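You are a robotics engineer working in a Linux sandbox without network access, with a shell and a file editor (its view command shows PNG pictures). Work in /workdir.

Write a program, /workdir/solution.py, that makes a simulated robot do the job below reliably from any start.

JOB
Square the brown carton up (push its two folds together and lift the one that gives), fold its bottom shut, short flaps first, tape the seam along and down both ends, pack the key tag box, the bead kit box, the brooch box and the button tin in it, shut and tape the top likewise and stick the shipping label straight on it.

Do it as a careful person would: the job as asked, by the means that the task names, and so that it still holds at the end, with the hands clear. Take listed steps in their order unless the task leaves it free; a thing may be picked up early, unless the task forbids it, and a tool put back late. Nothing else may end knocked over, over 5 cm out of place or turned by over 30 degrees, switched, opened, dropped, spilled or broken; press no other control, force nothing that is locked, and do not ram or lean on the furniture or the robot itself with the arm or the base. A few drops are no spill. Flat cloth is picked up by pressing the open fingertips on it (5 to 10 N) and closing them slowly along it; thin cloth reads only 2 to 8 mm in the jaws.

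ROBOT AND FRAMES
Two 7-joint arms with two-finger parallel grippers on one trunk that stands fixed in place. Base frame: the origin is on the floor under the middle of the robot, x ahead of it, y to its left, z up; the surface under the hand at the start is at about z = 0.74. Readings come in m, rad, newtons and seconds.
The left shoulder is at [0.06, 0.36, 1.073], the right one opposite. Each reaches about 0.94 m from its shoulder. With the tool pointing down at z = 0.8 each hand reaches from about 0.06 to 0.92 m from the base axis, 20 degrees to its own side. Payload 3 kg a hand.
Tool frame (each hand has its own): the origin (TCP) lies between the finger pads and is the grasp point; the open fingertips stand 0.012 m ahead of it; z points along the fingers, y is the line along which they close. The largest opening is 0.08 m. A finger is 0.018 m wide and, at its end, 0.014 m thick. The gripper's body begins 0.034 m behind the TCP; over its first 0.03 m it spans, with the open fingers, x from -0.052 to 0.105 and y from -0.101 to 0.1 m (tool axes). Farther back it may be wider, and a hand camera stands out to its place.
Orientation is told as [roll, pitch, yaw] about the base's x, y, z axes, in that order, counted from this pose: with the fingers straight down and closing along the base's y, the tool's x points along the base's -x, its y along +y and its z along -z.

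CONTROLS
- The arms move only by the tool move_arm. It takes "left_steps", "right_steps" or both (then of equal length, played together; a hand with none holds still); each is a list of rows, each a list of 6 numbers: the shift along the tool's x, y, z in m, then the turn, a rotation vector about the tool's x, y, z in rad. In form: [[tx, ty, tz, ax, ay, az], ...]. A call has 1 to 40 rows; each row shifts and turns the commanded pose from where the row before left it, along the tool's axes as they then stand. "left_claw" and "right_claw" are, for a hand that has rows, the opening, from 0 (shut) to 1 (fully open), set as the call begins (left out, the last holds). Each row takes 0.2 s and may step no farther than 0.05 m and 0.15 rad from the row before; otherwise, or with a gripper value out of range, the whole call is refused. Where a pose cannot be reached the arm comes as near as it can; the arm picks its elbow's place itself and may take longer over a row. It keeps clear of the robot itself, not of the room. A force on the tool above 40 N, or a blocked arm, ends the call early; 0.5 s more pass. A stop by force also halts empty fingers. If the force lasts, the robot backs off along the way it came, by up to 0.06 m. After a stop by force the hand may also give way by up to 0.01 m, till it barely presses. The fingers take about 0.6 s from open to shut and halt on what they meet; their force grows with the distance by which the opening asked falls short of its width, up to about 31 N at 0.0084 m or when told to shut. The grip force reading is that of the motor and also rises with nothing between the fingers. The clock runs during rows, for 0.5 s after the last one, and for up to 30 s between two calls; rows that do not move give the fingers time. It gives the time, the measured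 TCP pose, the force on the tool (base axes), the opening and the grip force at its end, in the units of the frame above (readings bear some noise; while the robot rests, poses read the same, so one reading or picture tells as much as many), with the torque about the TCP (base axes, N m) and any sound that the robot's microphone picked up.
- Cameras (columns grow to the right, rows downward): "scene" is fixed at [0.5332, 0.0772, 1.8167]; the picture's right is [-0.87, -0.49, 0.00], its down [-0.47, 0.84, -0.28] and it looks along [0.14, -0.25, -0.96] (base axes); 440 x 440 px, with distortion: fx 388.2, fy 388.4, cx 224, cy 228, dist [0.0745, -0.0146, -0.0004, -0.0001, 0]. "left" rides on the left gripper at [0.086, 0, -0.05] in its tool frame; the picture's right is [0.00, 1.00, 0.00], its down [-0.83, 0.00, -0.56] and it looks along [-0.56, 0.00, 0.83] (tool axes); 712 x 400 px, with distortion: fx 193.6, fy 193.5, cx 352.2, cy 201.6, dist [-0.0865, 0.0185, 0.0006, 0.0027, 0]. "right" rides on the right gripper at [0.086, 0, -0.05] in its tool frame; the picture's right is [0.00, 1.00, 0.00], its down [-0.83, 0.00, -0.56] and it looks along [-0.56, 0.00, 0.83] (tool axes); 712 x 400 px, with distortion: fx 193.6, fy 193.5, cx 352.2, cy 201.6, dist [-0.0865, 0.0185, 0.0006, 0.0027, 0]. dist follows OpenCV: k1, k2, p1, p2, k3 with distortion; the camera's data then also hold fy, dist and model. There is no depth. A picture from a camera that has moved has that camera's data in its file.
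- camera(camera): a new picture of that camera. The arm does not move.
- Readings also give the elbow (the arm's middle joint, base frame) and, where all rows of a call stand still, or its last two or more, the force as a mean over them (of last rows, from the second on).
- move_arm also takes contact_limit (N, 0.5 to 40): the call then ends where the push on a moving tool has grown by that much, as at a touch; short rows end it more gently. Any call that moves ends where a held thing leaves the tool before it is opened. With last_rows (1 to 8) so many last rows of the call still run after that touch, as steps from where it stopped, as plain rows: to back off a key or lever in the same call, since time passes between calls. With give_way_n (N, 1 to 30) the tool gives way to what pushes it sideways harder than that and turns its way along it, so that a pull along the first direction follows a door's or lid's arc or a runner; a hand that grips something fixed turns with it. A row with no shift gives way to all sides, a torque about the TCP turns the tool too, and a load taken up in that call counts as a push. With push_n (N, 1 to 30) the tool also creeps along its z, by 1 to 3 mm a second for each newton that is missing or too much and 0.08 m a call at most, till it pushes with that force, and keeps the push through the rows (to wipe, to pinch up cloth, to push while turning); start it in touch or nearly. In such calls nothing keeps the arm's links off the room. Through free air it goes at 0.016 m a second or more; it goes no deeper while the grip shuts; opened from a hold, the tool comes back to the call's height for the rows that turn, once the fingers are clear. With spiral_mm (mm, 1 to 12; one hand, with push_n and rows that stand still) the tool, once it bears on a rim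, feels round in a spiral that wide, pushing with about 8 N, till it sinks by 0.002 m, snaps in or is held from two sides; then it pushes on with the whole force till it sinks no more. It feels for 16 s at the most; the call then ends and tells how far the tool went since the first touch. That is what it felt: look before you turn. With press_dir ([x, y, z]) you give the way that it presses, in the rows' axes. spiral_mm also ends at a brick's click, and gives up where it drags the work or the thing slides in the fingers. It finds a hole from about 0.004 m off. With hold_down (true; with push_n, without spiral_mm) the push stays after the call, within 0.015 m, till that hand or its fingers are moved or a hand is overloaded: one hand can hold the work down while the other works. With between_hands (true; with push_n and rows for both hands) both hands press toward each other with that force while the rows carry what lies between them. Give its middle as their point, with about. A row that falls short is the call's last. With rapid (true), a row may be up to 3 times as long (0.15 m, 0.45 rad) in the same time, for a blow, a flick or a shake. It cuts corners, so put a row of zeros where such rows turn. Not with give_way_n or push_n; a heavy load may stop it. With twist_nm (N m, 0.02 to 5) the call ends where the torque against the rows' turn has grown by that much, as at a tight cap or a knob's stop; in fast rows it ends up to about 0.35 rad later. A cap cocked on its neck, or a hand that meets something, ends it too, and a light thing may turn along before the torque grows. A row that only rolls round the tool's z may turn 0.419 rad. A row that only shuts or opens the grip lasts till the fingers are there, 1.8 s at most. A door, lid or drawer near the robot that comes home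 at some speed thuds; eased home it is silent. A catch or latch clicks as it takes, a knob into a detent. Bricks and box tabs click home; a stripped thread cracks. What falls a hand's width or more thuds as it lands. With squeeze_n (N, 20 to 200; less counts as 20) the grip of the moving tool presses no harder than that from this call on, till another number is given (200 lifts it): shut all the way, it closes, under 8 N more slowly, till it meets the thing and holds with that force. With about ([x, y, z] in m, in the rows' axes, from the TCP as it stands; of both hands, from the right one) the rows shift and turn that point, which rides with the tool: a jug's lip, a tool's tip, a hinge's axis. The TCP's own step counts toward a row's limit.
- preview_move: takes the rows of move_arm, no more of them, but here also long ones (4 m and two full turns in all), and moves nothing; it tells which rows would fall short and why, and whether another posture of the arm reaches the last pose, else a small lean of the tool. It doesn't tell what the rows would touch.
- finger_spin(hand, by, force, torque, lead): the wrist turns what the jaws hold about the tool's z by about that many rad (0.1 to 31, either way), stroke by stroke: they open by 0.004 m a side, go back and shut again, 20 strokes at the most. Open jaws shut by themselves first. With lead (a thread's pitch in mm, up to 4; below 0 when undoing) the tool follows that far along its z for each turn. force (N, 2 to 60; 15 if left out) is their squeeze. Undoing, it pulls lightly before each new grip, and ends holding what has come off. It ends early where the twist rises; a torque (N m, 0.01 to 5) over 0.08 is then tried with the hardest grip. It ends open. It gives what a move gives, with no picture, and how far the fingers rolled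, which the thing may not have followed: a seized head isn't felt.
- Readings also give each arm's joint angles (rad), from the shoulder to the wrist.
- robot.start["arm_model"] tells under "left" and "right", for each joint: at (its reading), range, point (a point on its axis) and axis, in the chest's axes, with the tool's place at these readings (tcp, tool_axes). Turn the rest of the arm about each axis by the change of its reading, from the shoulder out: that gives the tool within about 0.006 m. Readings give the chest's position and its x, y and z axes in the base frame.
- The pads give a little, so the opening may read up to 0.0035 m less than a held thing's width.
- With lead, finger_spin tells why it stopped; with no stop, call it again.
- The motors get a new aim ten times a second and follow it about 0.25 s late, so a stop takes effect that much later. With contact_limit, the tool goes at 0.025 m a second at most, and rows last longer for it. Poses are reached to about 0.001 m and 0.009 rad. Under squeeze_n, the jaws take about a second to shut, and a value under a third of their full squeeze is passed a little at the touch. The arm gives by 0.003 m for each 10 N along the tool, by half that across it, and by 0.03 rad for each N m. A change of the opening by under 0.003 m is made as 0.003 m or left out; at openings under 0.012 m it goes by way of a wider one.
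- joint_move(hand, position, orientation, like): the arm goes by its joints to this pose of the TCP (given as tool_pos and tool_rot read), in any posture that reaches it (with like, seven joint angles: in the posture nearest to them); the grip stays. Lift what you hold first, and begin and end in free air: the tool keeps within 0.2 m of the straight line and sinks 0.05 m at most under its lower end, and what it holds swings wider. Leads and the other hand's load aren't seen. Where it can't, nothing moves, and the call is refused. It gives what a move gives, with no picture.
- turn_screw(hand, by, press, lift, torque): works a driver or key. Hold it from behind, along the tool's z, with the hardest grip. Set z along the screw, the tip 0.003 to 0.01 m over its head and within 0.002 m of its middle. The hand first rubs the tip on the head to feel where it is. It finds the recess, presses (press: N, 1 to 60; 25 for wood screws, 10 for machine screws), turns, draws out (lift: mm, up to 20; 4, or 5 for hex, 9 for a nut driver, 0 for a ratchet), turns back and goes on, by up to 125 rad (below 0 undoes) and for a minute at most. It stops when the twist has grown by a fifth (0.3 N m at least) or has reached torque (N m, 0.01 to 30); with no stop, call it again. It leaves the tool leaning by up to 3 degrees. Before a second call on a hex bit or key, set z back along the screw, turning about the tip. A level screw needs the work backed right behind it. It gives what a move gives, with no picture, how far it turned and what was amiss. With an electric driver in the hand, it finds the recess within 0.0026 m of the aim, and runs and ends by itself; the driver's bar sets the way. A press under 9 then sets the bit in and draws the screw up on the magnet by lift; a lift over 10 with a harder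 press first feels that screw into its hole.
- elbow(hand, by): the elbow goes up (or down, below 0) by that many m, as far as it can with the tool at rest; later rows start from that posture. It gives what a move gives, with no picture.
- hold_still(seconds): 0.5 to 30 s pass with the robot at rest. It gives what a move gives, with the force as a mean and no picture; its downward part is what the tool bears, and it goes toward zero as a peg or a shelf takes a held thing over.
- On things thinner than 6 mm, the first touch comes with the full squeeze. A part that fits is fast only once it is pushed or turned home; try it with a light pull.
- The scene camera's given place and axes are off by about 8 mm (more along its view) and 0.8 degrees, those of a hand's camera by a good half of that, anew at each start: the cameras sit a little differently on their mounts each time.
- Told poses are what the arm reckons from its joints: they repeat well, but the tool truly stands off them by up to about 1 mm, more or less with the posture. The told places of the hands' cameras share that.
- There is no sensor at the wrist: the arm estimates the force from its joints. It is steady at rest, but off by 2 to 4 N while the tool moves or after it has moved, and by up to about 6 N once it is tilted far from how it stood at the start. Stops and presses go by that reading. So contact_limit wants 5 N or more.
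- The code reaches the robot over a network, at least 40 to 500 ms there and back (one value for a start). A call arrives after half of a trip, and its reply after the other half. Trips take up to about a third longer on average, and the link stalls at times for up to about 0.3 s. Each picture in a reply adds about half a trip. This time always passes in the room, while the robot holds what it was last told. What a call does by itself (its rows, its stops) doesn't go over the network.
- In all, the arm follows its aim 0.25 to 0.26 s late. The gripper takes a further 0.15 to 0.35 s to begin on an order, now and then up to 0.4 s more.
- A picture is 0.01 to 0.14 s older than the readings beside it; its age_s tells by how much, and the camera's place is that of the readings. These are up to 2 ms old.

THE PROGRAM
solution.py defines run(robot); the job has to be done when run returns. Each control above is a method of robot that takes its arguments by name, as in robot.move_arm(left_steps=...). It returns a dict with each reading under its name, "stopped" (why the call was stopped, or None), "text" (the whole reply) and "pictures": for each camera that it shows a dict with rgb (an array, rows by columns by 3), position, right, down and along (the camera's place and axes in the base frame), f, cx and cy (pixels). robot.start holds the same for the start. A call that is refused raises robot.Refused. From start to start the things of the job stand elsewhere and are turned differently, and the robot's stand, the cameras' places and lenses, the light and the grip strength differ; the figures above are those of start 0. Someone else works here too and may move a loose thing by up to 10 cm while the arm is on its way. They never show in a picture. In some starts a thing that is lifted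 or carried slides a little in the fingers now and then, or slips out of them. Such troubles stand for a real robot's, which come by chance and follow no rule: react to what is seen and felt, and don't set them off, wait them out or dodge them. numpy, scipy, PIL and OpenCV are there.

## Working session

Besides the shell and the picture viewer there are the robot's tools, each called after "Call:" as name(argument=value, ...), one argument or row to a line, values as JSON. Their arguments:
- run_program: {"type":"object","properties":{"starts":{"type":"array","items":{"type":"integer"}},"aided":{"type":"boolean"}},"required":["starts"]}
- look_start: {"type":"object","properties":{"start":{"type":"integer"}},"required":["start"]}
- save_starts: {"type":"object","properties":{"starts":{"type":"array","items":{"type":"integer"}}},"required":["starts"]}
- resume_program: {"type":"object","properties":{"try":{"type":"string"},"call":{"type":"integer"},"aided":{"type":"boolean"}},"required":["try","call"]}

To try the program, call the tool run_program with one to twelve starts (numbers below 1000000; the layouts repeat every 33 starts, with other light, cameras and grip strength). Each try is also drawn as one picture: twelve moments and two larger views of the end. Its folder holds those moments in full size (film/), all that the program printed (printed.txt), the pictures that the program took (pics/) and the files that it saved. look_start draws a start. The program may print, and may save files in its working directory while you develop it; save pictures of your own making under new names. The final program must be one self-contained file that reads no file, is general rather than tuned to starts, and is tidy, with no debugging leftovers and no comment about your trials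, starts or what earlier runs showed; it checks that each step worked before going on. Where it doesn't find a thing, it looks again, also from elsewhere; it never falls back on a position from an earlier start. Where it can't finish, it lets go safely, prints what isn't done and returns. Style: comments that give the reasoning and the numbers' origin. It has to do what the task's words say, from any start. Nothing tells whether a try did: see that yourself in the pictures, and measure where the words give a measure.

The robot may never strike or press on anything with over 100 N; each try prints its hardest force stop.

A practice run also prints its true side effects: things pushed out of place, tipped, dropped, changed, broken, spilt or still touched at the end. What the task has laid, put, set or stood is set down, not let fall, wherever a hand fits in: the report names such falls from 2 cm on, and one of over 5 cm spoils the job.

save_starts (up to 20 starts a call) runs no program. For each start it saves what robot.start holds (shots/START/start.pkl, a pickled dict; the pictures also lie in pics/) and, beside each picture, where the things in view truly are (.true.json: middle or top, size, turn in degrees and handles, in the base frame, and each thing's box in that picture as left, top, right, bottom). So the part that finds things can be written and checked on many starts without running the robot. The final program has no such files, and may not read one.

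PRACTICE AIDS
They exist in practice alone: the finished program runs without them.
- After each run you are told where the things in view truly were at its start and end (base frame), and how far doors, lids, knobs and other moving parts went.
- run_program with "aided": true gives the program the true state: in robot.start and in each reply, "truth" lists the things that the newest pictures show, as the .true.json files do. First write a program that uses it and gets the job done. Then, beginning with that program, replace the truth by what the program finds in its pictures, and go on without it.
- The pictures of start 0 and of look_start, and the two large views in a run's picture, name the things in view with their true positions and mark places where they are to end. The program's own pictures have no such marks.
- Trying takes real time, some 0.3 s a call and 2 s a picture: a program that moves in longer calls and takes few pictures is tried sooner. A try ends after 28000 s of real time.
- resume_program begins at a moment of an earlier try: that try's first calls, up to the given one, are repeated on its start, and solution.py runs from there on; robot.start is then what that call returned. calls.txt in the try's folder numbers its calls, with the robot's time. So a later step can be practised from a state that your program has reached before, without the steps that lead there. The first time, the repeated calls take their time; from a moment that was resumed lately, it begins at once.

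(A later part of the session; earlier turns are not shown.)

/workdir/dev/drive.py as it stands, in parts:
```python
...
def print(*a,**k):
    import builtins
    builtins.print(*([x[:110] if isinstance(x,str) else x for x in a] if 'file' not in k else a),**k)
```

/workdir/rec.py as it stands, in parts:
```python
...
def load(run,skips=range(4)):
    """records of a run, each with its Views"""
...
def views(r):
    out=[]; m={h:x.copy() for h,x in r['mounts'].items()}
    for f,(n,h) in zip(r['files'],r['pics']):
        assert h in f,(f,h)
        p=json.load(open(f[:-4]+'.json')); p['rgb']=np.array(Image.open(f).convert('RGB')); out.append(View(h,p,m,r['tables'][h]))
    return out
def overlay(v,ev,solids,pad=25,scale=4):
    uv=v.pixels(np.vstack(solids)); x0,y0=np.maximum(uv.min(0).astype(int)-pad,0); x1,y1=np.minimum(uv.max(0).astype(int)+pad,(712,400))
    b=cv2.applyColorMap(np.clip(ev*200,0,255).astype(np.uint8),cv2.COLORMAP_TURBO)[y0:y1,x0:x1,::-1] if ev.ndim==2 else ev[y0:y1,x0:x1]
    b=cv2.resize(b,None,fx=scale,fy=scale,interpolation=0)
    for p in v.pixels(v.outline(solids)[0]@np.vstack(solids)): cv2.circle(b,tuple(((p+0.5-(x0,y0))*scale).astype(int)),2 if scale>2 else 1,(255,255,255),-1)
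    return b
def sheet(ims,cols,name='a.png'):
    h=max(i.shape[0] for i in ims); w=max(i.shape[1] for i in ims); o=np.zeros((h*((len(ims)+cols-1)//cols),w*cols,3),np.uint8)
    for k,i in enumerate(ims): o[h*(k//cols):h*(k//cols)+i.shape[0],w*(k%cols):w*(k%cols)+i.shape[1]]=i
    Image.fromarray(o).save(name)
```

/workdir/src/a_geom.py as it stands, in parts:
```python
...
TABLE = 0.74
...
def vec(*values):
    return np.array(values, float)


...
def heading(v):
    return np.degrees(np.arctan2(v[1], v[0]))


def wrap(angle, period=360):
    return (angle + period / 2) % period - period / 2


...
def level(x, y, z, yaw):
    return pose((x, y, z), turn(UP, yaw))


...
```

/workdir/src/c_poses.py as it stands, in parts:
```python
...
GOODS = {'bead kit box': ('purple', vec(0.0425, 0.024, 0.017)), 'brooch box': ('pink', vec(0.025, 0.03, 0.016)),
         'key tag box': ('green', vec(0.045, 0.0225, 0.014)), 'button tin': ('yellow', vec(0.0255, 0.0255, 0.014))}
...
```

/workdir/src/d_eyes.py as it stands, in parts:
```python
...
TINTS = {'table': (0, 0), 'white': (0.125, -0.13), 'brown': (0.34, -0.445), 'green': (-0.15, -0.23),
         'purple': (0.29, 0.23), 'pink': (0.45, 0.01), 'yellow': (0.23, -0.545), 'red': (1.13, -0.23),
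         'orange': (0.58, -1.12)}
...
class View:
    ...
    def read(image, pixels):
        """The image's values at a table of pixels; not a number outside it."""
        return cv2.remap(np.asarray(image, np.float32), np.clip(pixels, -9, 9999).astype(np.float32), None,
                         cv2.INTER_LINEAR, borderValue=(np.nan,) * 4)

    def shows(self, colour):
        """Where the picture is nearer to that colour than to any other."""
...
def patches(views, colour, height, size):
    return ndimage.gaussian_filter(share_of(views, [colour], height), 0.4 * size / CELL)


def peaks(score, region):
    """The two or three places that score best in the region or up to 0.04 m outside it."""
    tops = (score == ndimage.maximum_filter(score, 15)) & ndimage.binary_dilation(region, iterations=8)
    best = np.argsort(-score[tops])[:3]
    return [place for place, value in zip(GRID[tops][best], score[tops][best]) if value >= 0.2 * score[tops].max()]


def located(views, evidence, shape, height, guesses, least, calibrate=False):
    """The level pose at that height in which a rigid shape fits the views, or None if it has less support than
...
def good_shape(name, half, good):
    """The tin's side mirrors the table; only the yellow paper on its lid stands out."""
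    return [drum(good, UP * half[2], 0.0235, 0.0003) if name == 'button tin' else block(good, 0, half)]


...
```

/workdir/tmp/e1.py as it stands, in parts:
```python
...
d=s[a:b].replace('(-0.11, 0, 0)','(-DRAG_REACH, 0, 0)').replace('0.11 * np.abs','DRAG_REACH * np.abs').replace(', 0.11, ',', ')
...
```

```bash
cd /workdir; cat src/c_poses.py; cat rec.py kk.py tmp/t2.py mk.sh
```

```text
# ---------------------------------------------------------------- the things, and how the hands meet them
# The flat carton's frame lies on the table under its middle: x runs from the fold that gives when it
# is lifted to the other fold, y toward the top flaps. The box's frame lies in its middle: x runs
# along the seam toward the right hand, z toward the flaps that are up. Sizes are the things' own.

LEN, WID, HGT, FLAP, CARD = 0.22, 0.15, 0.101, 0.075, 0.0035
END, SIDE, TOP = LEN / 2 + CARD, WID / 2 + CARD, HGT / 2 + CARD     # outer faces, from the box's middle
ON_FLAPS, ON_BOTTOM = TABLE + FLAP + HGT / 2, TABLE + 0.052         # heights of the standing box's middle
FLAPS = {'right': (1, 0), 'left': (-1, 0), 'far': (0, 1), 'near': (0, -1)}      # outward, in the box's frame
WORK_YAW, TAPE_YAW, LABEL_YAW = -87, -53, -38       # headings of the seam at which the arms have most freedom
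# Each of the goods has its colour and its half sizes; the fingers close along its y.
GOODS = {'bead kit box': ('purple', vec(0.0425, 0.024, 0.017)), 'brooch box': ('pink', vec(0.025, 0.03, 0.016)),
         'key tag box': ('green', vec(0.045, 0.0225, 0.014)), 'button tin': ('yellow', vec(0.0255, 0.0255, 0.014))}
LABEL, LABEL_HEIGHT = vec(0.057, 0.038), TABLE + 0.075      # its half sizes, and where it lies on the feeder
LABEL_GOAL, SLANTS = pose((0, -0.033, TOP)), (0, -12, 12, -25)      # on one long flap, as the leaflet shows it
SPIN_RANGE, DRAG_RANGE = (-124, -30), (-105, -45)      # headings that the line between the hands may have
DRAG_REACH = 0.125                      # half of the distance at which upright hands leave each other room
TIP = vec(-0.009, 0, 0.012)             # the fingertips' edge on the side away from the camera
FINGERTIP = vec(0, 0, 0.012)
OUTWARD = {'left': -1, 'right': 1}      # each hand's side, along the carton's x


def together(stages):
    """Turns a list of poses for both hands into a path for each hand."""
    return {hand: [stage[hand] for stage in stages] for hand in stages[0]}


def rolled(frame, angle):
    return frame @ pose(rotation=turn((1, 0, 0), angle))


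def leaning(lean, camera):
    """The fingers down and by `lean` toward the level direction `camera`, on which side the camera is."""
    return axes(vec(*camera, 0) * sind(lean) - UP * cosd(lean), vec(*camera, 0) * cosd(lean) + UP * sind(lean))


def drag_pose(hand, frame, height):
    """Shut fingertips `height` over the flat carton, on their side of the frame."""
    end = OUTWARD[hand]
    return frame @ placed((end * DRAG_REACH, 0, 2 * CARD + height), leaning(0, (end, 0)), FINGERTIP)


def fold_poses(flat, angle, press, rise=0., down=0.):
    """The hands on the two folds when the tube is open by `angle` and its lower wall rises by `rise`
    toward the left. They press `press` into the folds, and the right hand `down` along its wall."""
    span = LEN + 0.002
    foot = vec(span / 2 - WID / 2 * cosd(min(angle, 90)), 0, CARD)      # keeps the tube's middle in place
    wall = vec(cosd(angle - rise), 0, sind(angle - rise))
    left_fold = foot + span * vec(-cosd(rise), 0, sind(rise))
    right_fold = foot + (WID - down) * wall
    # The left hand leans back before the rising wall, but keeps its camera higher than the goods. In the
    # end the wall lies against the hand's body, 0.043 m beside and 0.057 m behind the fingertips.
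    back = np.clip(angle - 50, 0, 20)
    height = 0.018 * sind(back) + np.interp(angle, (45, 70), (0, 0.012))
    slope = cosd(angle) / sind(angle) if angle > 45 else 1.
    body = (height + 0.043 * sind(back) + 0.057 * cosd(back)) * slope - 0.043 * cosd(back) + 0.057 * sind(back)
    left = left_fold + vec(press - CARD * sind(angle) + min(height * slope, body), 0, height - CARD)
    # The right hand leans over the tube and hooks its fingers round the fold, to push it down as well.
    over = np.interp(angle, (35, 75), (0, 44))
    lap = np.interp(angle, (40, 70), (CARD, 0.009))
    right = right_fold + vec(CARD * sind(angle) - press, 0, 0.6 * CARD * sind(over))
    return {'left': flat @ placed(left, leaning(-back, (-1, 0)), TIP),
            'right': flat @ placed(right, leaning(over, (1, 0)), TIP - (0, 0, lap))}


def clamp_pose(hand, box, along, press, near):
    """A hand with its open fingertips end-on against its end wall, `along` from the middle toward the box's z,
    where its camera is. Set across the wall's width, the four fingertips also hold the tube square. They
    slip if they lean much, so the wrist is only 10 degrees higher and `near` degrees nearer to the robot."""
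    end, camera = OUTWARD[hand], box[:3, 2]
    lean = camera @ (10 * UP + near * np.cross(box[:3, 0], UP))
    # At 0.04 m from the middle, the hand's body clears the table while the box lies on its side.
    point = at(box, (end * (END - press + 0.009 * abs(sind(lean))), 0.04, along))
    return placed(point, axes(-end * cosd(lean) * box[:3, 0] - sind(lean) * camera, camera), FINGERTIP)


def roll_paths(hand, box, goal, along):
    """A hand's ways of clamping the box, taking it up, round its seam by a quarter turn and down to `goal`."""
    high = TABLE + np.hypot(SIDE, HGT / 2 + FLAP) + 0.025
    first, last = raised(box, high - box[2, 3]), raised(goal, high - goal[2, 3])
    way = [box] + [blend(first, last, share) for share in sweep(0, 1, 1 / 9)] + [goal]
    return [[clamp_pose(hand, box, along, -0.025, near)] + [clamp_pose(hand, T, along, 0.006, near) for T in way]
            + [clamp_pose(hand, goal, along, -0.02, near)] for near in (-8, 0, 8)]


def on_flap(flap, angle, radius):
    """The point of the box that lies `radius` from a flap's crease when that is folded in by `angle`."""
    outward = vec(*FLAPS[flap], 0)
    crease = outward * (END - CARD / 2, SIDE - CARD / 2, 0) + UP * HGT / 2
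    return crease + radius * (UP * cosd(angle) - outward * sind(angle))


def flap_pose(box, flap, angle, radius=FLAP + 0.0005, beside=0.):
    """The right hand's fingertips on the outside of a flap that is folded by `angle`: `radius` from its crease
    and then `beside` outward. They press down by 0.003 m, which is 8 N and keeps the light box in place."""
    outward = vec(*FLAPS[flap], 0)
    face = outward * cosd(angle) + UP * sind(angle)
    point = on_flap(flap, angle, radius) + face * CARD / 2 + outward * beside - UP * 0.003
    if outward[0]:
        # Leaning so, the hand with its camera fits between the upright long flaps down to 0.02 m under the rim.
        return box @ placed(point + (0, 0.013, -CARD), leaning(24, (0, 1)), TIP)
    # A lean lifts the camera over the far flap, which is folded first.
    return box @ placed(point, leaning(15 if flap == 'near' else 0, (0, 1)), FINGERTIP)


def brace_pose(box, height):
    """The right hand's open fingertips `height` over the edge of the upright right flap, leaning out of the way."""
    return box @ placed(on_flap('right', 0, FLAP + height), leaning(-22, (1, 0)), FINGERTIP)


def opening_pose(box, angle):
    """The left hand's fingertips as they draw the near flap outward to `angle` (below 0): first by its edge,
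    pressing on it, and farther round with their own edge on its inner face."""
    radius = np.interp(angle, (-115, -85, -50, 0), (0.068, 0.07, FLAP - 0.002, FLAP + 0.0005))
    lift = 0.009 * max(0., -cosd(angle) / sind(-angle)) if angle < -90 else 0.
    return box @ placed(on_flap('near', angle, radius) + (-0.062, 0, lift - 0.003), leaning(0, (0, -1)), FINGERTIP)


def raising_pose(box, angle, radius=0.064):
    """The left hand's fingertips outside the near flap, leaning so that they can get under it."""
    return box @ placed(on_flap('near', angle, radius), turn(UP, -40) @ leaning(-30, (0, -1)), FINGERTIP)


def spin_pose(hand, frame, reach):
    """A hand with its open fingers against the wall that lies `reach` to its side of the frame. Only their
    flat sides grip, so the right hand stands upright; the left one leans out, to leave the wrists room."""
    end = OUTWARD[hand]
    lean, roll, depth = (2, 8, 0.022) if hand == 'right' else (-25, 0, 0.03)
    return frame @ placed((end * reach, 0, TOP - depth), turn((1, 0, 0), roll) @ leaning(lean, (end, 0)), TIP)


def hold_pose(box, height):
    """The left hand with one finger on each long flap, leaning away from where the gun comes."""
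    return box @ placed((-0.09, 0, TOP + height), leaning(45, (1, 0)), TIP)


# The gun's frame lies in its middle: x from the handle to the roller, z up while it lies on the table.
# It is taken next to the roll, where the roller has the least leverage on the grip.
GUN_GRIP = pose((-0.04, -0.0165, 0), leaning(28, (1, 0)))
ROLLER, ROLLER_RADIUS, GUN_MIDDLE = vec(0.141, -0.05, 0), 0.012, 0.029
ROLL, ROLL_RADIUS, HANDLE = vec(0.038, 0.007, 0), 0.055, vec(-0.0865, -0.0165, 0)


def gun_pose(box, x, z, lean):
    """The gun with its roller's rim x beyond the box's end and z over its top, and its handle `lean` ahead."""
    rotation = axes((0, -1, 0), (sind(lean), 0, -cosd(lean)))
    return box @ placed((END + ROLLER_RADIUS + x, 0, TOP + ROLLER_RADIUS + z), rotation, ROLLER)


def gun_grips():
    """Grips on the handle from its four sides and on the roll's faces, as far as they keep the hand off the gun.
    The plate on the gun's underside reaches back to x = -0.042, and only fingers from above pass beside it."""
    grips = [rolled(pose((x, HANDLE[1], 0)), side) @ pose(rotation=leaning(lean, (1, 0)))
             for x, side in ((-0.045, 0), (-0.07, 0), (-0.07, 90), (-0.07, 180), (-0.07, 270))
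             for lean in (-20, 0, 28, 50)]
    rims = [level(*ROLL, way) for way in range(0, 360, 20)]
    grips += [rim @ pose((-0.036, 0, 0), axes((1, 0, 0), (0, 1, 0))) for rim in rims]
    return [grip for plain in grips for grip in (plain, plain @ level(0, 0, 0, 180))
            if clearance(gun_points(np.eye(4)), hand_boxes([grip])) > -0.005]


def laying_poses(home, spare):
    """The gun flat at home, or tipped up from there round the roll's rim and round the roller, for a hand that holds
    it from another side: tipped by less than 65 degrees, it sinks flat. One that lies upside down is first stood on
    its edge at the spare place, or at least brought there."""
    tipped = [frame @ about(ROLLER, (0, 1, 0), pitch) @ about((0, -0.06 * np.sign(roll), -GUN_MIDDLE), (1, 0, 0), roll)
              for frame, roll in ((home, -40), (home, -52), (home, 40), (home, 52), (spare, -85)) for pitch in (0, 15, 30)]
    return [home, rolled(spare, 180)] + [raised(gun, TABLE - gun_points(gun)[:, 2].min()) for gun in tipped]


def tape_way(box):
    """The gun's way: down beside the end wall, up it, round the corner without touching it, along the seam
    to beyond its middle, and up till the tape parts. The leans keep the roll off the box and the table."""
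    return [gun_pose(box, *stage) for stage in (
        (0.04, 0.07, -56), (0.012, -0.064, -56), (0.006, -0.012, -56), (0, 0.01, -35), (-0.024, 0.008, -10),
        (-0.14, 0, -10), (-0.095, 0.11, -20))]


def packing_pose(box, y, height):
    """Where one of the goods lies across the box, with its middle at that y and that height over the table."""
    return box @ level(0, y, TABLE + height - box[2, 3], 90)


def pinch_pose(frame, x, z, pitch, slant):
    """Shut fingertips, one over the other, at x and z of a label's frame (x runs toward the end that isn't held).
    Their pads slope down by `pitch`. Turning them in their own plane, by `slant`, doesn't bend the label."""
    ahead = vec(cosd(pitch), 0, -sind(pitch)) * cosd(slant) + (0, sind(slant), 0)
    return frame @ placed((x, 0, z), axes(ahead, (0, 1, 0)), FINGERTIP)


def peel_path(label, slant):
    """The lower finger goes under the end that the feeder holds out, and lifts it. The fingers shut at the fifth
    pose, where their pads line up with the place at which the label bends, 0.038 m from its end. Then it is drawn
    up. The pitch lets the hand's body clear the table."""
    return [pinch_pose(label, x, z, 42, slant) for x, z in (
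        (-0.09, 0.13), (-0.09, 0.05), (-0.06, 0.013), (-0.038, 0.01), (-0.034, 0.015), (-0.02, 0.06), (-0.02, 0.14))]


def lay_path(goal, slant):
    """The label hangs at 50 degrees. Its free end is set down first, and the rest follows on an arc round it.
    The last two poses take the fingers away."""
    arc = [(LABEL[0] - 0.096 * cosd(angle), 0.096 * sind(angle), 42) for angle in (50, 42, 34, 26)]
    path = [pinch_pose(goal, *stage, slant)
            for stage in arc + [(-0.034, 0.028, 48), (-0.036, 0.019, 55), (-0.07, 0.02, 55), (-0.15, 0.1, 55)]]
    return [raised(path[0], 0.06), raised(path[0], 0.01)] + path


def rub_pose(frame, x, z):
    """The right hand's open fingertips across a label that lies at that frame, leaning away from the left hand."""
    return frame @ placed((x, 0, z), leaning(-20, (1, 0)), (0.009, 0, 0.012))


def grasp_pose(half, spin, offset, depth, lean=0., tilt=0.):
    """The left hand on one of the goods, in its frame: `offset` from its middle toward the camera, with the
    fingertips `depth` under its top."""
    rotation = turn((1, 0, 0), tilt) @ leaning(lean, (-1, 0))
    return level(0, 0, 0, spin) @ pose((-offset, 0, half[2] + FINGERTIP[2] - depth), rotation)


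def view_pose(target, azimuth, distance=0.42, lean=20):
    """A hand whose camera looks at the target from that far, toward `azimuth`. The target is 12 degrees over
    the picture's middle, where the fingers don't hide it."""
    ahead = vec(cosd(azimuth), sind(azimuth), 0)
    eye = target - distance * (ahead * sind(lean + 22) - UP * cosd(lean + 22))
    return placed(eye, leaning(-lean, -ahead[:2]), (0.086, 0, -0.05))


def hand_points(opening):
    """Points on the outside of fingers, body, camera and wrist, in the tool's frame."""
    fingers = [(x, side * (opening / 2 + y), z) for x in (-0.01, 0.01) for side in (-1, 1)
               for y, z in ((0, 0.012), (0.014, 0.012), (0.02, -0.01), (0.026, -0.03))]
    body = [(x, y, z) for x, z in ((-0.032, -0.034), (0.032, -0.034), (-0.032, -0.1), (0.032, -0.1))
            for y in sweep(-0.1, 0.1, 0.025)]
    camera = [(x, y, z) for x, z in ((-0.052, -0.045), (0.065, -0.056), (0.101, -0.056), (0.11, -0.075))
              for y in (-0.025, 0, 0.025)]
    wrist = [(0.05 * cosd(a), 0.05 * sind(a), z) for a in range(0, 360, 45) for z in (-0.13, -0.19, -0.25)]
    return np.array(fingers + body + camera + wrist)


def hand_boxes(tools):
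    """Body, camera and wrist of a hand at these poses, with the 0.01 m that the robot keeps its arms apart."""
    return [(T @ pose((x, 0, z)), half) for T in tools for x, z, half in (
        (0, -0.067, (0.045, 0.11, 0.045)), (0.05, -0.075, (0.07, 0.035, 0.035)), (0, -0.18, (0.06, 0.06, 0.09)))]


def clearance(points, things):
    """How far the points keep from things that are given as boxes, by their frames and half sizes."""
    return min([1] + [np.min((np.abs(at(inv(frame), points)) - half).max(-1)) for frame, half in things])


def work_points():
    """Points of hands and carton where they come near the table, for work at the origin."""
    flat, upright, low = (level(0, 0, z, WORK_YAW) for z in (TABLE, ON_FLAPS, ON_BOTTOM))
    lying = rolled(raised(flat, SIDE), 90)
    tools = [T for angle in (0, 45, 90) for T in fold_poses(flat, angle, -0.012).values()]
    for hand in HANDS:
        tools += [clamp_pose(hand, box, along, press, 0) for press in (-0.025, 0.006) for box, along in
                  ((lying, 0.035), (lying, -0.02), (rolled(upright, 180), -0.02), (low, 0.035))]
        tools += [spin_pose(hand, level(0, 0, ON_BOTTOM, yaw), END + 0.025) for yaw in sweep(*SPIN_RANGE, 15)]
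    return np.vstack([at(T, hand_points(0.04)) for T in tools] + [flat_points(flat)]
                     + [drum(flat, 0, np.hypot(END, SIDE) + 0.01, 0.001)])


def gun_points(gun):
    return np.vstack(gun_shape(gun) + [block(gun, HANDLE, (half, 0.011, 0.014)) for half in (0.013, 0.04)])


def flat_points(flat):
    return at(flat, [(x, y, 0.005) for x in sweep(-0.187, 0.187, 0.04) for y in sweep(-0.126, 0.126, 0.04)])
exec(open('/workdir/kk.py').read())
import pickle,sys,json,re
from PIL import Image
def load(run,skips=range(4)):
    """records of a run, each with its Views"""
    d=glob.glob('/workdir/runs/%s'%run)[0]; R=pickle.load(open(d+'/record.pkl','rb'))
    files=sorted(glob.glob(d+'/pics/*.png'),key=lambda f:int(f.split('/')[-1].split('_')[0]))
    later=[f for f in files if not f.split('/')[-1].startswith('000')]
    total=max(k for r in R for k in r['ordinals'])
    hands=[(k,p[1]) for r in R for p,k in zip(r['pics'],r['ordinals']) if p[0]]
    for skip in skips:
        if all(k+skip<len(later) and h in later[k+skip].split('/')[-1] for k,h in hands): break
    later=later[skip:]
    order=sorted({p for r in R for p in r['pics'] if p[0]})
    name={}
    for r in R:
        for p,k in zip(r['pics'],r.get('ordinals',[])): 
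            if p[0]: name[p]=later[k]
    for k,p in enumerate(order): name.setdefault(p,later[k] if k<len(later) else None)
    cache={}
    for r in R:
        r['files']=[name[p] if p[0] else d+'/pics/000_%s.png'%p[1] for p in r['pics']]
    return R
def views(r):
    out=[]; m={h:x.copy() for h,x in r['mounts'].items()}
    for f,(n,h) in zip(r['files'],r['pics']):
        assert h in f,(f,h)
        p=json.load(open(f[:-4]+'.json')); p['rgb']=np.array(Image.open(f).convert('RGB')); out.append(View(h,p,m,r['tables'][h]))
    return out
def overlay(v,ev,solids,pad=25,scale=4):
    uv=v.pixels(np.vstack(solids)); x0,y0=np.maximum(uv.min(0).astype(int)-pad,0); x1,y1=np.minimum(uv.max(0).astype(int)+pad,(712,400))
    b=cv2.applyColorMap(np.clip(ev*200,0,255).astype(np.uint8),cv2.COLORMAP_TURBO)[y0:y1,x0:x1,::-1] if ev.ndim==2 else ev[y0:y1,x0:x1]
    b=cv2.resize(b,None,fx=scale,fy=scale,interpolation=0)
    for p in v.pixels(v.outline(solids)[0]@np.vstack(solids)): cv2.circle(b,tuple(((p+0.5-(x0,y0))*scale).astype(int)),2 if scale>2 else 1,(255,255,255),-1)
    return b
def sheet(ims,cols,name='a.png'):
    h=max(i.shape[0] for i in ims); w=max(i.shape[1] for i in ims); o=np.zeros((h*((len(ims)+cols-1)//cols),w*cols,3),np.uint8)
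    for k,i in enumerate(ims): o[h*(k//cols):h*(k//cols)+i.shape[0],w*(k%cols):w*(k%cols)+i.shape[1]]=i
    Image.fromarray(o).save(name)
import os,glob; os.chdir('/workdir/tmp')
for f in sorted(glob.glob('/workdir/src/[a-z]_*.py')): exec(compile(open(f).read(),f,'exec'))
np.set_printoptions(precision=3,suppress=True,linewidth=170)
def show(h,q,path,every=4):
    tr=list(follow(h,q,path))
    for Q,P,F in tr[::every]+tr[-1:]: print(Q[0],'E',P[0,3],'W',P[0,4],'%.2f@%d'%(F.min(),F.argmin()+1))
exec(open('/workdir/rec.py').read())
R=load('130_start21'); ims=[]
rs=[r for r in R if r['name']=='find_good' and r['args'][0][0]=='key tag box'][1:5]
for r in rs:
    t=r['truth']['key tag box']; G=level(*t['centre'],t['yaw'])
    for v,f in zip(views(r),r['files']):
        im=np.array(Image.open(f).convert('RGB')); S=good_shape('k',GOODS['key tag box'][1],G)
        sc=2 if r is rs[0] or r is rs[2] else 4
        ims+=[overlay(v,im,S,scale=sc),overlay(v,np.linalg.norm(v.tint,axis=2)/0.24,S,scale=sc)]
sheet(ims,4)
#!/bin/bash
# mk.sh [last step] [run_dir step] [extra dev file]: builds a development solution.py
cd /workdir
python3 - "$@" <<'PY'
import sys,glob,base64,zlib,pickle,ast
a=sys.argv[1:]; last=int(a[0]) if a else 99; state=''
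if len(a)>2:
    f=glob.glob('runs/%s*/state_%02d.pkl'%(a[1],int(a[2])))[0]; raw=open(f,'rb').read(); state=base64.b64encode(zlib.compress(raw)).decode()
    print('resume',f.split('/')[1],'call',pickle.loads(raw)['n'])
s=''.join(open(f).read() for f in sorted(glob.glob('src/*.py'))+['dev/hooks.py','dev/drive.py']+a[3:])+'LAST=%d\nSTATE=%r\n'%(last,state)
ast.parse(s); open('solution.py','w').write(s)
PY
```

```bash
cd /workdir; cp -r src old/src_132; cat dev/drive.py; ls runs | tail -60 | tr '\n' ' '
```

```text
import base64, zlib, traceback, sys
P=None; RECORD=[]; SUP=[0]; USE_TRUTH=False
def _wrapfit():
    global fit
    f=fit
    def g(*a,**k):
        r=f(*a,**k); SUP[0]=r[1]; return r
    fit=g
_wrapfit()
_picture=Job.picture
def picture(self,hand):
    v=_picture(self,hand); v.n=P.n; v.k=P.k-1; v.truth={n:P.truth[n] for n in P.fresh}; return v
Job.picture=picture
def seen_truth(views):
    T={}
    for v in views: T.update(getattr(v,'truth',{}))
    return T
def record(name,views,args,res):
    RECORD.append(dict(name=name,ordinals=[getattr(v,'k',0) for v in views],pics=[(getattr(v,'n',0),v.hand) for v in views],mounts={h:m.copy() for h,m in views[0].mounts.items()},tables={v.hand:v.table for v in views},args=args,res=res,truth=seen_truth(views)))
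    pickle.dump(RECORD,open('record.pkl','wb'))
def errtext(F,c,yaw,per):
    if F is None: return 'NONE s%.2f'%SUP[0]
    return 'e %.1f %.1f %.1f s%.2f'%(*(1000*(F[:2,3]-np.array(c[:2]))),wrap(heading(F[:3,0])-yaw,per),SUP[0])
def rigid(fname,truthof):
    f=globals()[fname]
    def g(views,table,*a,**k):
        F=f(views,table,*a,**k); t=truthof(seen_truth(views),*a); record(fname,views,(a,k),F)
        log('  SEE#%d'%P.n,fname[5:],*a[:1]*(fname=='find_good'),'at',None if F is None else np.round(np.r_[F[:2,3],heading(F[:3,0])],3),errtext(F,*t) if t else 's%.2f'%SUP[0])
        return F
    globals()[fname]=g
def t_flat(T):
    if 'brown carton' in T: t=T['brown carton']; return at(level(*t['centre'],t['yaw']),(0.075,0,0)),t['yaw'],360
def t_named(n,add=0,per=360):
    return lambda T:(T[n]['centre'],T[n]['yaw']+add,per) if n in T else None
rigid('find_flat',lambda T,*a:t_flat(T)); rigid('find_gun',t_named('red tape gun')); rigid('find_label',t_named('shipping label',90))
rigid('find_good',lambda T,n,h:t_named(n,90*('brooch' in n),180 if 'tin' not in n else 1e-3)(T))
_ffg=find_fallen_gun
def find_fallen_gun(views,table):
    F=_ffg(views,table); record('find_fallen_gun',views,(table,),F); t=seen_truth(views).get('red tape gun')
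    log('  SEE#%d'%P.n,'fallen','NONE' if F is None else '%s ypr %s'%(fmt(np.round(F[:3,3],3)),fmt(np.round(Rotation.from_matrix(F[:3,:3]).as_euler('ZYX',degrees=True)))),'s%.2f'%SUP[0],'true',t and (t['centre'],t['yaw'],t['tilt']))
    return F
_ffo=find_fallen_good
def find_fallen_good(views,table,name):
    F=_ffo(views,table,name); record('find_fallen_good',views,(table,name),F); t=seen_truth(views).get(name)
    log('  SEE#%d'%P.n,'fallen',name,'NONE' if F is None else '%s x %s z %s'%(fmt(np.round(F[:3,3],3)),fmt(np.round(F[:3,0],2)),fmt(np.round(F[:3,2],2))),'s%.2f'%SUP[0],'true',t and (t['centre'],t['yaw'],t['tilt']))
    return F
_way_home=Job.way_home
def way_home(self,gun,turning):
    p=_way_home(self,gun,turning)
    if p is None: log('  PLAN none')
    else:
        g=inv(gun)@p[1]; L=inv(self.gun)@p[-2]@inv(g); log('  PLAN grip',np.round(g[:3,3],3),'z',np.round(g[:3,2],2),'laid ypr',np.round(Rotation.from_matrix(L[:3,:3]).as_euler('ZYX',degrees=True)))
    return p
Job.way_home=way_home
def t_box(T,guess):
    c={n:np.array(T[n]['centre']) for n in ('brown carton','back wall','left wall','right wall') if n in T}
    if 'brown carton' in c and 'back wall' in c: m=(c['brown carton']+c['back wall'])/2
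    elif 'left wall' in c and 'right wall' in c: m=(c['left wall']+c['right wall'])/2
    else: return None
    u=np.array(T['back wall']['pivot'])-c['back wall'] if 'back wall' in T else turn(UP,T['brown carton']['yaw'])[:,0] if 'brown carton' in T else c['right wall']-c['left wall']
    g=heading(guess[:3,0]); B=level(*m,g+wrap(heading(u)-g,180)); fl={}
    for n,t in T.items():
        if n.endswith('flap'):
            p=at(inv(B),t['pivot'])
            if p[2]>0.03: fl[max(FLAPS,key=lambda f:np.dot(FLAPS[f],p[:2]/(END,SIDE)))]=t['now']
    walls=[T[n]['now'] for n in ('left wall','back wall','right wall') if n in T]
    return B,[fl.get(f,np.nan) for f in FLAPS],walls
_find_carton=find_carton
def find_carton(views,frame_of,guess,upper,lower):
    res=_find_carton(views,frame_of,guess,upper,lower); t=t_box(seen_truth(views),guess); lying=frame_of(guess,0)[2,2]<0.5
    record('find_carton',views,(lying,guess,np.array(upper),lower),res); upper=upper[0]
    out='NONE s%.2f'%SUP[0] if res is None else 'at %s skew %.0f flaps %s'%(fmt(np.round(np.r_[res[0][:2,3],heading(res[0][:3,0])],3)),res[1],fmt(np.round(res[2])))
    if t:
        B,fl,walls=t; out+=' '+errtext(None if res is None else res[0],B[:3,3],heading(B[:3,0]),180)+' true z%.3f %s walls %s'%(B[2,3],fmt(np.round(fl)),fmt(np.round(walls)))
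        if USE_TRUTH:
            good=level(*B[:2,3],guess[2,3],heading(B[:3,0]))
            if res is None or distance(res[0],good)>0.004 or angle_between(res[0],good)>3: out+=' USED TRUTH'; res=(good,0,np.array(upper,float))
            if not lying: res=(res[0],res[1],np.where(np.isfinite(fl),fl,upper))
    elif res is not None: out+=' s%.2f'%SUP[0]
    log('  SEE#%d'%P.n,'tube' if lying else 'box',out)
    return res
def logged(fname,text):
    f=globals()[fname]
    def g(view,*a):
        r=f(view,*a); V=[view] if isinstance(view,View) else list(view); record(fname,V,a,r); log('  CHECK#%d'%P.n,fname,text(view,r,*a)); return r
    globals()[fname]=g
def _t(views,r,box,end):
    points = at(box, [[(end * x, y, TOP) for x in sweep(0, 0.1, 0.01)] for y in (-0.008, 0.008, -0.05, 0.05)])
    reds = [view.read(view.tint[..., 0], view.pixels(points)) for view in views]
    return '%d %s share %.2f'%(end,r,np.any([red[:2] > red[2:] + 0.07 for red in reds], 0).mean())
logged('taped',_t)
logged('in_box',lambda view,r,box,name:'%s %d'%(name[:4],r))
logged('on_feeder',lambda view,r,label:'%s %.2f'%(r,np.nanmedian(view.read(view.light,view.pixels(at(label,[[(x,y,0) for x in sweep(-0.02,0.05,0.005)] for y in sweep(-0.03,0.03,0.005)]))))))
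logged('find_stuck_label',lambda V,r,goal:'NONE s%.2f'%SUP[0] if r is None else 'off %s %.1f s%.2f'%(fmt(np.round((inv(goal)@r)[:2,3],3)),heading((inv(goal)@r)[:3,0]),SUP[0]))
_run_tape=Job.run_tape
def gun_in_hand(self,tag):
    P.camera(camera='right')
    if 'red tape gun' in P.fresh:
        t=P.truth['red tape gun']; G=self.arms.measured('right')@inv(GUN_GRIP)
        log('  INHAND#%d'%P.n,tag,np.round(1000*at(inv(G),t['centre']),1),'tilt',t['tilt'],'told %.1f'%np.degrees(np.arccos(G[2,2])))
def run_tape(self):
    gun_in_hand(self,'before'); _run_tape(self); gun_in_hand(self,'after')
Job.run_tape=run_tape
def save_state(job,k):
    d={n:v for n,v in job.__dict__.items() if n not in ('robot','arms','views')}
    pickle.dump(dict(job=d,tables=[v.table for v in job.views.values()],aim=job.arms.aim,now={k:v for k,v in job.arms.now.items() if k not in('pictures','truth')},n=P.n,step=k),open('state_%02d.pkl'%k,'wb'))
def restore(robot):
    global P
    S=pickle.loads(zlib.decompress(base64.b64decode(STATE))) if STATE else None
    P=Proxy(robot,S['n'] if S else 0)
    if S:
        job=Job.__new__(Job); job.__dict__.update(dict(leaflet=[],former=[],inside={},gun_state='at home',missed=[],handled=None,half={n:h for n,(_,h) in GOODS.items()})); job.__dict__.update(S['job']); job.robot=P; P.start=S['now']; job.arms=Arms(P); job.arms.aim=S['aim']; job.arms.fixtures=job.fixtures() if S['step'] else []; job.__dict__.setdefault('needed',work_points()+(*job.site,0))
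        job.views={h:type('V',(),dict(table=t)) for h,t in zip(HANDS,S['tables'])}
        for h in HANDS: job.picture(h)
    else: job=Job(P)
    return job,S
def run(robot):
    job,S=restore(robot)
    for k,(name,step) in enumerate(job.steps()):
        if S and k<S['step'] or k>LAST: continue
        save_state(job,k); log('STEP',k,name,'call',P.n,'t%.0f'%job.arms.now['time_s'],'site',job.site)
        def watched():
            try: step()
            except Exception as e:
                log('FAILED',name,repr(e)[:120],' < '.join('%s:%d'%(f.name,f.lineno) for f in traceback.extract_tb(e.__traceback__)[::-1][:5])); P.tell('scene'); FAILS.extend([k]*(not isinstance(e,Slipped)))
                if FAILS.count(k)>=GIVE_UP or not isinstance(e,Trouble): raise SystemError(repr(e)[:100])
                raise
        try:
            if not job.attempt(name,watched): log('GAVE UP'); return
        except SystemError as e:
            log('GAVE UP'); print('GAVE UP',name,e); return
        if k==0: log('  mounts',*[np.round(m*(1e3,1e3,1e3,57.3,57.3,57.3),2) for m in job.mounts.values()],'front %.3f'%job.front,*[np.round(np.r_[at(F,(-.15,0,-.2))[:2],h[1]],3) for F,h in job.leaflet])
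    save_state(job,min(k,LAST)+1); log('DONE t%.0f'%job.arms.now['time_s'])
FAILS=[]; GIVE_UP=3
def print(*a,**k):
    import builtins
    builtins.print(*([x[:110] if isinstance(x,str) else x for x in a] if 'file' not in k else a),**k)
116_start41 116_start42 116_start43 116_start44 116_start45 116_start46 116_start47 117_start15 117_start16 117_start17 117_start20 117_start21 117_start23 117_start25 117_start26 117_start27 117_start29 117_start30 117_start31 118_start11 118_start2 118_start24 118_start27 118_start28 118_start7 119_start11 120_start11 121_start10 121_start12 121_start14 121_start5 121_start6 121_start8 122_start8 123_start8 124_start14 125_start14 126_start14 127_start14 128_start14 129_start14 129_start15 129_start16 129_start17 129_start5 129_start8 130_start13 130_start20 130_start21 130_start23 130_start25 130_start26 130_start28 130_start29 130_start30 130_start31 130_start32 130_start4 131_start31 132_start31 
```

```bash
cd /workdir; cat tmp/world.py; cat dev/hooks.py
```

```text
"""whole job on the kinematic mock: world.py first last seed layouts..."""
import os; os.environ['OMP_NUM_THREADS']=os.environ['OPENBLAS_NUM_THREADS']='1'
exec(open('/workdir/tmp/mock.py').read())
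import glob,re,traceback
HAVE={}
for f in sorted(glob.glob('/workdir/runs/*/state_01.pkl')): HAVE[int(re.search(r'start(\d+)',f).group(1))%33]=f.split('/')[3]
JOB=None
def where():
    st=[f for f in traceback.extract_stack() if f.filename.endswith('e_job.py') and f.name in Job.__dict__ and f.name not in('attempt',)]
    return '<'.join(f.name for f in st[::-1][:2])
class World(Mock):
    def reply(s):
        r=Mock.reply(s); r['text']='heard: rip'
        for h in HANDS: r[h+'_gripper_force']=20*(s.held.get(h,0)>0)
        return r
    held={}
    def move_arm(s,**k):
        s.tag=where(); T0=dict(s.T); r=Mock.move_arm(s,**k); job=JOB
        for h in HANDS:
            if k.get(h+'_claw')==0 and k.get('squeeze_n') and 'label' not in s.tag: s.w[h]=s.held[h]=0.022 if h=='right' else 2*GOODS[s.picking][1][1]
            elif k.get(h+'_claw',0)>0: s.held[h]=0
            if h+'_steps' not in k: continue
            T=T0[h]; things={'feeder':job.fixtures0[0],**{'leaflet':b for b in job.leaflet},**{n:(p,GOODS[n][1]) for n,p in job.goods.items() if not(h=='left' and n==s.picking)}}
            if 'lay_label' in s.tag and h=='left': del things['feeder']
            if 'gun' not in s.tag and 'tape' not in s.tag: things['gun']=job.fixtures0[1]; things['handle']=job.fixtures0[2]
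            if job.box is not None and re.match('pick|put_aside|take_gun|grip_gun|put_gun|look|retire|approach',s.tag) and T[2,3]>job.box[2,3]+TOP+FLAP or job.box is not None and re.match('pick|put_aside|take_gun|grip_gun|put_gun',s.tag): things['box']=(job.box,(END,SIDE,TOP+FLAP*(min(job.flaps)<30)))
            P=[]
            for row in k[h+'_steps']:
                T=T@pose(row[:3],Rotation.from_rotvec(row[3:]).as_matrix()); P.append(at(T,hand_points(s.w[h] if not k.get(h+'_claw')==0 else 0)))
                if s.held.get(h) and h=='right' and 'run_tape' not in s.tag: P.append(gun_points(T@inv(GUN_GRIP)))
            P=np.vstack(P)
            for n,b in things.items():
                c=clearance(P,[b])
                if c<0.003: s.hits.append((s.tag,h[0]+'/'+n,c))
        return s.reply()
def play(layout,first=1,last=10,seed=0,verbose=False):
    global JOB,find_good,find_gun,find_label,taped,in_box,on_feeder,find_stuck_label
    rng=np.random.default_rng(seed*100+layout)
    S=pickle.load(open('/workdir/runs/%s/state_01.pkl'%HAVE[layout],'rb'))
    job=JOB=Job.__new__(Job); job.__dict__.update(dict(leaflet=[],former=[],inside={},gun_state="at home",missed=[],handled=None,half={n:h for n,(_,h) in GOODS.items()})); job.__dict__.update(S['job'])
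    def jog(T,d,a): return level(*(T[:2,3]+rng.normal(0,d,2)),T[2,3],heading(T[:3,0])+rng.normal(0,a)) if T[2,2]>0.9 else T
    if seed:
        job.goods={n:jog(p,0.002,2) for n,p in job.goods.items()}; job.label=jog(job.label,0.002,1); job.gun=jog(job.gun,0.002,1); job.flat=jog(job.flat,0.002,1)
    R=job.robot=World(S['now'],S['aim'],verbose); R.held={}; R.hits=[]; R.picking=None; job.arms=Arms(R); job.arms.fixtures=job.fixtures0=job.fixtures()
    job.picture=lambda hand:None; job.views={}; job.see_flat=lambda v:job.flat; st=dict(runs=0,put=set(),aside=[])
    def see_box(v): job.box=jog(job.box,0.003*bool(seed),1.5*bool(seed)); return job.box
    job.see_box=see_box
    def feel(hand,direction,force,give,reach): job.arms.move({hand:shifted(job.arms.aim[hand],0.008*direction)}); return 0.008
    job.feel=feel; cnt=count(); f0=job.arms.force; job.arms.force=lambda h:vec(0,0,10*next(cnt)) if where().startswith('stroke') else f0(h)
    find_good=lambda v,t,n,h:job.goods[n]; find_gun=lambda v,t:job.gun; find_label=lambda v,t:job.label; on_feeder=lambda *a:False; find_stuck_label=lambda v,g:g
    taped=lambda v,b,end:st['runs']>=2 or st['runs']==1 and end>0
    in_box=lambda v,b,n:1000*(n in st['put'])
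    def wrapped(name,before=None,after=None):
        f=getattr(job,name)
        def g(*a,**k):
            if before: before(*a)
            r=f(*a,**k)
            if after: after(*a)
            return r
        setattr(job,name,g)
    wrapped('run_tape',after=lambda:st.update(runs=st['runs']+1)); wrapped('tape',before=lambda:st.update(runs=0))
    wrapped('pick',before=lambda n,*a:setattr(R,'picking',n)); wrapped('put_in',after=lambda n,*a:st['put'].add(n))
    wrapped('put_aside',after=lambda n,*a:(st['aside'].append('%s(%.2f,%.2f)'%(n[:3],*job.goods[n][:2,3])),setattr(R,'picking',None)))
    out=[]; t0=time.time(); site=job.site
    for k,(name,step) in enumerate(job.steps()):
        if k<first or k>last: continue
        R.picking=None
        try: step()
        except Trouble as e: out.append('FAILED %s: %s'%(name,e)); break
        if k==first: site=job.site
    flags={}
    def flag(key,v): flags[key]=min(flags.get(key,9),v)
    for n,tag,what,worst,free in R.notes:
        if worst[0]<(0.02 if 'lay_label' not in tag else -0.011): flag('%s gap %s/%s'%(tag if what=='move' else 'joint',*worst[1:]),worst[0])
        for h,(f,i) in free.items():
            if f<0.08: flag('%s %s free(%d)'%(tag,h[0],i),f)
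    for tag,n,c in R.hits: flag('%s %s'%(tag,n),c)
    return '== %d/%d site %s %s %s (%.0fs)'%(layout,seed,np.round(site,2),' '.join(st['aside']),' '.join(out),time.time()-t0)+''.join('\n     %s %.3f'%kv for kv in flags.items())
def safe(a):
    try: return play(*a)
    except Exception: return '== %s CRASH %s'%(a,traceback.format_exc()[-700:])
if __name__=='__main__':
    from multiprocessing import Pool
    first,last=map(int,sys.argv[1:3]); seeds=list(map(int,sys.argv[3].split(','))); L=list(map(int,sys.argv[4:])) or sorted(HAVE)
    for r in Pool(os.cpu_count()).imap(safe,[(l,first,last,s) for l in L for s in seeds]): print(r,flush=True)
import pickle, json, time
LOG=open('log.txt','a')
def fmt(x):
    if isinstance(x,np.ndarray): return '['+' '.join(('%.4f'%v).rstrip('0').rstrip('.') for v in x.ravel())+']'
    if isinstance(x,float): return '%.4g'%x
    return str(x)
def log(*a):
    print(*[fmt(x) for x in a],file=LOG); LOG.flush()
class Proxy:
    """logs each call"""
    def __init__(s,robot,base=0):
        s.r=robot; s.start=robot.start; s.Refused=robot.Refused; s.n=base; s.k=0; s.truth={}; s.fresh=[]; s.note(robot.start); s.quiet=False
    def note(s,r):
        if r.get('truth') is not None:
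            s.fresh=[t['name'].replace('brown carton ','') for t in r['truth']]
            for n,t in zip(s.fresh,r['truth']): s.truth[n]=t
    def __getattr__(s,name):
        def f(**kw):
            try: r=getattr(s.r,name)(**kw)
            except s.Refused as e:
                log('  REFUSED',name,str(e)[:200]); s.n+=1; raise
            s.n+=1
            if name=='camera': s.k+=1; s.note(r); return r
            if name=='preview_move': return r
            hs=[h for h in HANDS if h+'_steps' in kw or kw.get('hand')==h]
            out='#%d t%.0f %s'%(s.n,r['time_s'],'' if name=='move_arm' else name)
            for h in hs:
                out+=' %s %s F%s w%.4f'%(h[0].upper(),fmt(np.round(r[h+'_tool_pos'],3)),fmt(np.round(r[h+'_contact_force'],1)),r[h+'_width'])
                out+=' q'+fmt(np.round(r[h+'_joint angles'],2))
            extra=[l for l in r['text'].split('\n') if l and not l.startswith(('time_s','left','right','chest','stops so far'))]
            log(out,('>> '+' | '.join(extra)[:200]) if extra else '')
            return r
        return f
    def tell(s,c='scene',tag=''):
        s.camera(camera=c); T=s.truth; out=[]
        for n in s.fresh:
            if 'now' in T[n]: out.append('%s=%.0f'%(''.join(w[0] for w in n.split()),T[n]['now']))
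        out.sort()
        for n in ('brown carton','red tape gun'):
            if n in s.fresh: out.append('%s %s yaw %s tilt %s'%(n.split()[-1],T[n]['centre'],T[n]['yaw'],T[n]['tilt']))
        log('  TRUTH#%d'%s.n,tag,' '.join(out))
```

```bash
cd /workdir; cat > tmp/fg.py <<'EOF'
import os; os.environ['OMP_NUM_THREADS']=os.environ['OPENBLAS_NUM_THREADS']='1'
exec(open('/workdir/rec.py').read())
cv2.setNumThreads(1)
SUP=[0]
_fit=fit
def fit(*a,**k):
    r=_fit(*a,**k); SUP[0]=r[1]; return r
def ev0(view,colour): return np.linalg.norm(view.tint,axis=2)/0.24
def ev1(view,colour):
    # away from both table and card
    return np.minimum(np.linalg.norm(view.tint,axis=2),np.linalg.norm(view.tint-TINTS['brown'],axis=2))/0.24
def ev2(view,colour):
    b=vec(*TINTS['brown']); s=np.clip(view.tint@b/(b@b),0,1)[...,None]
    return np.linalg.norm(view.tint-s*b,axis=2)/0.24
def ev3(view,colour):
    card=ndimage.binary_dilation(ndimage.binary_opening(view.shows('brown'),iterations=2),iterations=1)
    return np.linalg.norm(view.tint,axis=2)/0.24*~card
VAR={'0':ev0,'1':ev1,'2':ev2,'3':ev3}
def fg(views,table,name,half,ev):
    colour,tin=GOODS[name][0],name=='button tin'
    places=peaks(patches(views,colour,TABLE+1.6*half[2],2*half[0]),table)
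    return located(views,[ev(view,colour) for view in views],partial(good_shape,name,half),TABLE+half[2],[(*place,yaw) for place in places for yaw in range(-90,90,20)],0.)
def one(run):
    out=[]
    try:
        R=load(run); table=pickle.load(open('/workdir/runs/%s/state_01.pkl'%run,'rb'))['job']['table']
    except Exception as e: return []
    for k,r in enumerate(R):
        if r['name']!='find_good': continue
        a=r['args'][0]; name=a[0]
        if name=='button tin' or name not in r['truth'] or len(a)<2: continue
        t=r['truth'][name]
        if t['tilt']>5: continue
        try: V=views(r)
        except Exception: continue
        row=[]
        for key,ev in VAR.items():
            F=fg(V,table,name,a[1],ev)
            if F is None: row.append((np.nan,np.nan,0)); continue
            row.append((1000*np.linalg.norm(F[:2,3]-t['centre'][:2]),abs(wrap(heading(F[:3,0])-t['yaw']-90*('brooch' in name),180)),SUP[0]*len(V)**0.25))
        out.append((run,k,name,len(V),np.array(row)))
    return out
if __name__=='__main__':
    from multiprocessing import Pool
    runs=[d.split('/')[-1] for p in sys.argv[1:] for d in sorted(glob.glob('/workdir/runs/%s_*'%p))]
    res=sum(Pool(2).map(one,runs,1),[]); pickle.dump(res,open('fg.pkl','wb'))
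    for many in (0,1):
      for name in list(GOODS)[:3]:
        A=np.array([r[4] for r in res if r[2]==name and (r[3]>3)==many])
        print(name,'many' if many else 'few',len(A))
        for i,key in enumerate(VAR): print('   ',key,'err mean %.2f max %.1f  yaw mean %.2f max %.1f  sup min %.2f p10 %.2f med %.2f'%(np.nanmean(A[:,i,0]),np.nanmax(A[:,i,0]),np.nanmean(A[:,i,1]),np.nanmax(A[:,i,1]),A[:,i,2].min(),np.percentile(A[:,i,2],10),np.median(A[:,i,2])))
    for r in res:
        if r[4][:,2].min()<0.66 or np.nanmax(r[4][:,0])>4: print(*r[:4],' | '.join('%.1f %.1f %.2f'%tuple(x) for x in r[4]))
EOF
cd tmp; time python3 fg.py 121 129 130
```

```text
bead kit box few 29
    0 err mean 1.50 max 3.4  yaw mean 0.28 max 0.7  sup min 0.80 p10 0.89 med 1.00
    1 err mean 1.50 max 3.4  yaw mean 0.28 max 0.7  sup min 0.80 p10 0.89 med 1.00
    2 err mean 2.00 max 14.9  yaw mean 0.29 max 0.7  sup min 0.64 p10 0.92 med 1.00
    3 err mean 1.50 max 3.4  yaw mean 0.28 max 0.7  sup min 0.80 p10 0.89 med 1.00
brooch box few 29
    0 err mean 1.49 max 2.9  yaw mean 0.26 max 0.9  sup min 0.93 p10 1.00 med 1.00
    1 err mean 1.49 max 2.8  yaw mean 0.26 max 0.9  sup min 0.93 p10 1.00 med 1.00
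    2 err mean 1.50 max 3.0  yaw mean 0.27 max 0.9  sup min 0.94 p10 1.00 med 1.00
    3 err mean 1.49 max 2.9  yaw mean 0.27 max 0.9  sup min 0.93 p10 1.00 med 1.00
key tag box few 36
    0 err mean 1.41 max 3.5  yaw mean 0.32 max 2.1  sup min 0.48 p10 0.56 med 0.99
    1 err mean 1.48 max 2.8  yaw mean 0.32 max 0.8  sup min 0.63 p10 0.83 med 0.99
    2 err mean 1.40 max 2.8  yaw mean 0.37 max 3.3  sup min 0.33 p10 0.60 med 0.99
    3 err mean 1.35 max 2.8  yaw mean 0.30 max 1.5  sup min 0.65 p10 0.83 med 0.99
bead kit box many 18
    0 err mean 1.37 max 3.0  yaw mean 0.35 max 0.8  sup min 0.95 p10 0.99 med 1.24
    1 err mean 1.38 max 3.0  yaw mean 0.34 max 0.8  sup min 0.95 p10 0.99 med 1.23
    2 err mean 1.42 max 3.2  yaw mean 0.35 max 0.8  sup min 0.88 p10 0.94 med 1.14
    3 err mean 1.39 max 3.0  yaw mean 0.33 max 0.8  sup min 0.95 p10 0.99 med 1.25
brooch box many 18
    0 err mean 1.73 max 5.4  yaw mean 0.66 max 2.6  sup min 1.10 p10 1.14 med 1.33
    1 err mean 1.74 max 5.4  yaw mean 0.65 max 2.7  sup min 1.11 p10 1.17 med 1.32
    2 err mean 2.15 max 7.8  yaw mean 10.61 max 89.6  sup min 0.67 p10 0.80 med 1.08
    3 err mean 1.72 max 5.4  yaw mean 0.68 max 2.6  sup min 1.10 p10 1.17 med 1.33
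key tag box many 18
    0 err mean 1.20 max 2.3  yaw mean 0.29 max 0.6  sup min 0.76 p10 1.04 med 1.34
    1 err mean 2.63 max 26.9  yaw mean 0.26 max 0.6  sup min 0.47 p10 1.06 med 1.35
    2 err mean 1.27 max 2.1  yaw mean 0.29 max 0.8  sup min 0.60 p10 0.81 med 0.99
    3 err mean 1.17 max 2.3  yaw mean 0.28 max 0.6  sup min 1.00 p10 1.06 med 1.35
129_start15 8 key tag box 1 0.9 0.3 0.65 | 0.9 0.3 0.65 | 0.9 0.3 0.59 | 0.9 0.3 0.65
129_start8 3 key tag box 8 1.1 0.3 1.00 | 26.9 0.0 0.47 | 1.1 0.5 0.97 | 1.1 0.3 1.00
130_start13 3 key tag box 8 1.7 0.2 1.06 | 1.7 0.2 1.06 | 2.1 0.4 0.60 | 1.7 0.2 1.06
130_start20 3 key tag box 8 1.5 0.4 1.07 | 1.5 0.4 1.07 | 1.8 0.2 0.65 | 1.5 0.4 1.07
130_start21 2 brooch box 8 1.2 0.7 1.18 | 1.2 0.7 1.18 | 4.5 89.6 0.67 | 1.2 0.7 1.18
130_start21 8 key tag box 1 1.5 0.1 0.50 | 2.3 0.6 0.77 | 1.7 0.1 0.64 | 1.7 0.4 0.79
130_start21 9 key tag box 1 0.8 0.0 0.61 | 1.3 0.7 0.94 | 0.5 0.1 0.61 | 0.3 0.2 0.88
130_start21 10 key tag box 1 1.2 0.3 0.49 | 2.5 0.8 0.73 | 1.3 0.4 0.60 | 1.7 0.0 0.78
130_start21 11 key tag box 1 1.1 0.8 0.58 | 1.4 0.5 0.91 | 0.5 0.9 0.62 | 0.2 0.8 0.91
130_start21 12 key tag box 1 0.9 0.7 0.54 | 2.0 0.7 0.88 | 1.3 0.7 0.54 | 1.5 0.0 0.92
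130_start21 13 key tag box 1 3.5 2.1 0.48 | 1.9 0.4 0.63 | 2.8 3.3 0.33 | 1.6 1.5 0.78
130_start26 45 bead kit box 1 1.5 0.4 0.89 | 1.5 0.4 0.89 | 14.9 0.6 0.64 | 1.5 0.4 0.89
130_start29 2 brooch box 8 1.6 0.4 1.32 | 1.6 0.4 1.30 | 7.8 89.4 0.73 | 1.6 0.4 1.32
130_start32 2 brooch box 8 5.4 1.2 1.30 | 5.4 1.2 1.29 | 3.5 0.8 0.92 | 5.4 1.2 1.30
real	1m30.537s
user	2m51.593s
sys	0m1.256s
```

```bash
cd /workdir; cat > tmp/t3.py <<'EOF'
exec(open('/workdir/rec.py').read())
ims=[]
for run,k in (('129_start15',8),('130_start21',8),('130_start26',45)):
    r=load(run)[k]; name=r['args'][0][0]
    t=r['truth'][name]; G=level(*t['centre'],t['yaw'])
    for v,f in zip(views(r),r['files']):
        im=np.array(Image.open(f).convert('RGB')); S=good_shape('k',GOODS[name][1],G)
        cls=np.argmax([v.shows(n) for n in TINTS],0)/7
        ims+=[overlay(v,im,S,scale=3),overlay(v,np.linalg.norm(v.tint,axis=2)/0.24,S,scale=3),overlay(v,cls,S,scale=3)]
sheet(ims,3)
EOF
cd tmp; python3 t3.py
```

```text
(no output)
```

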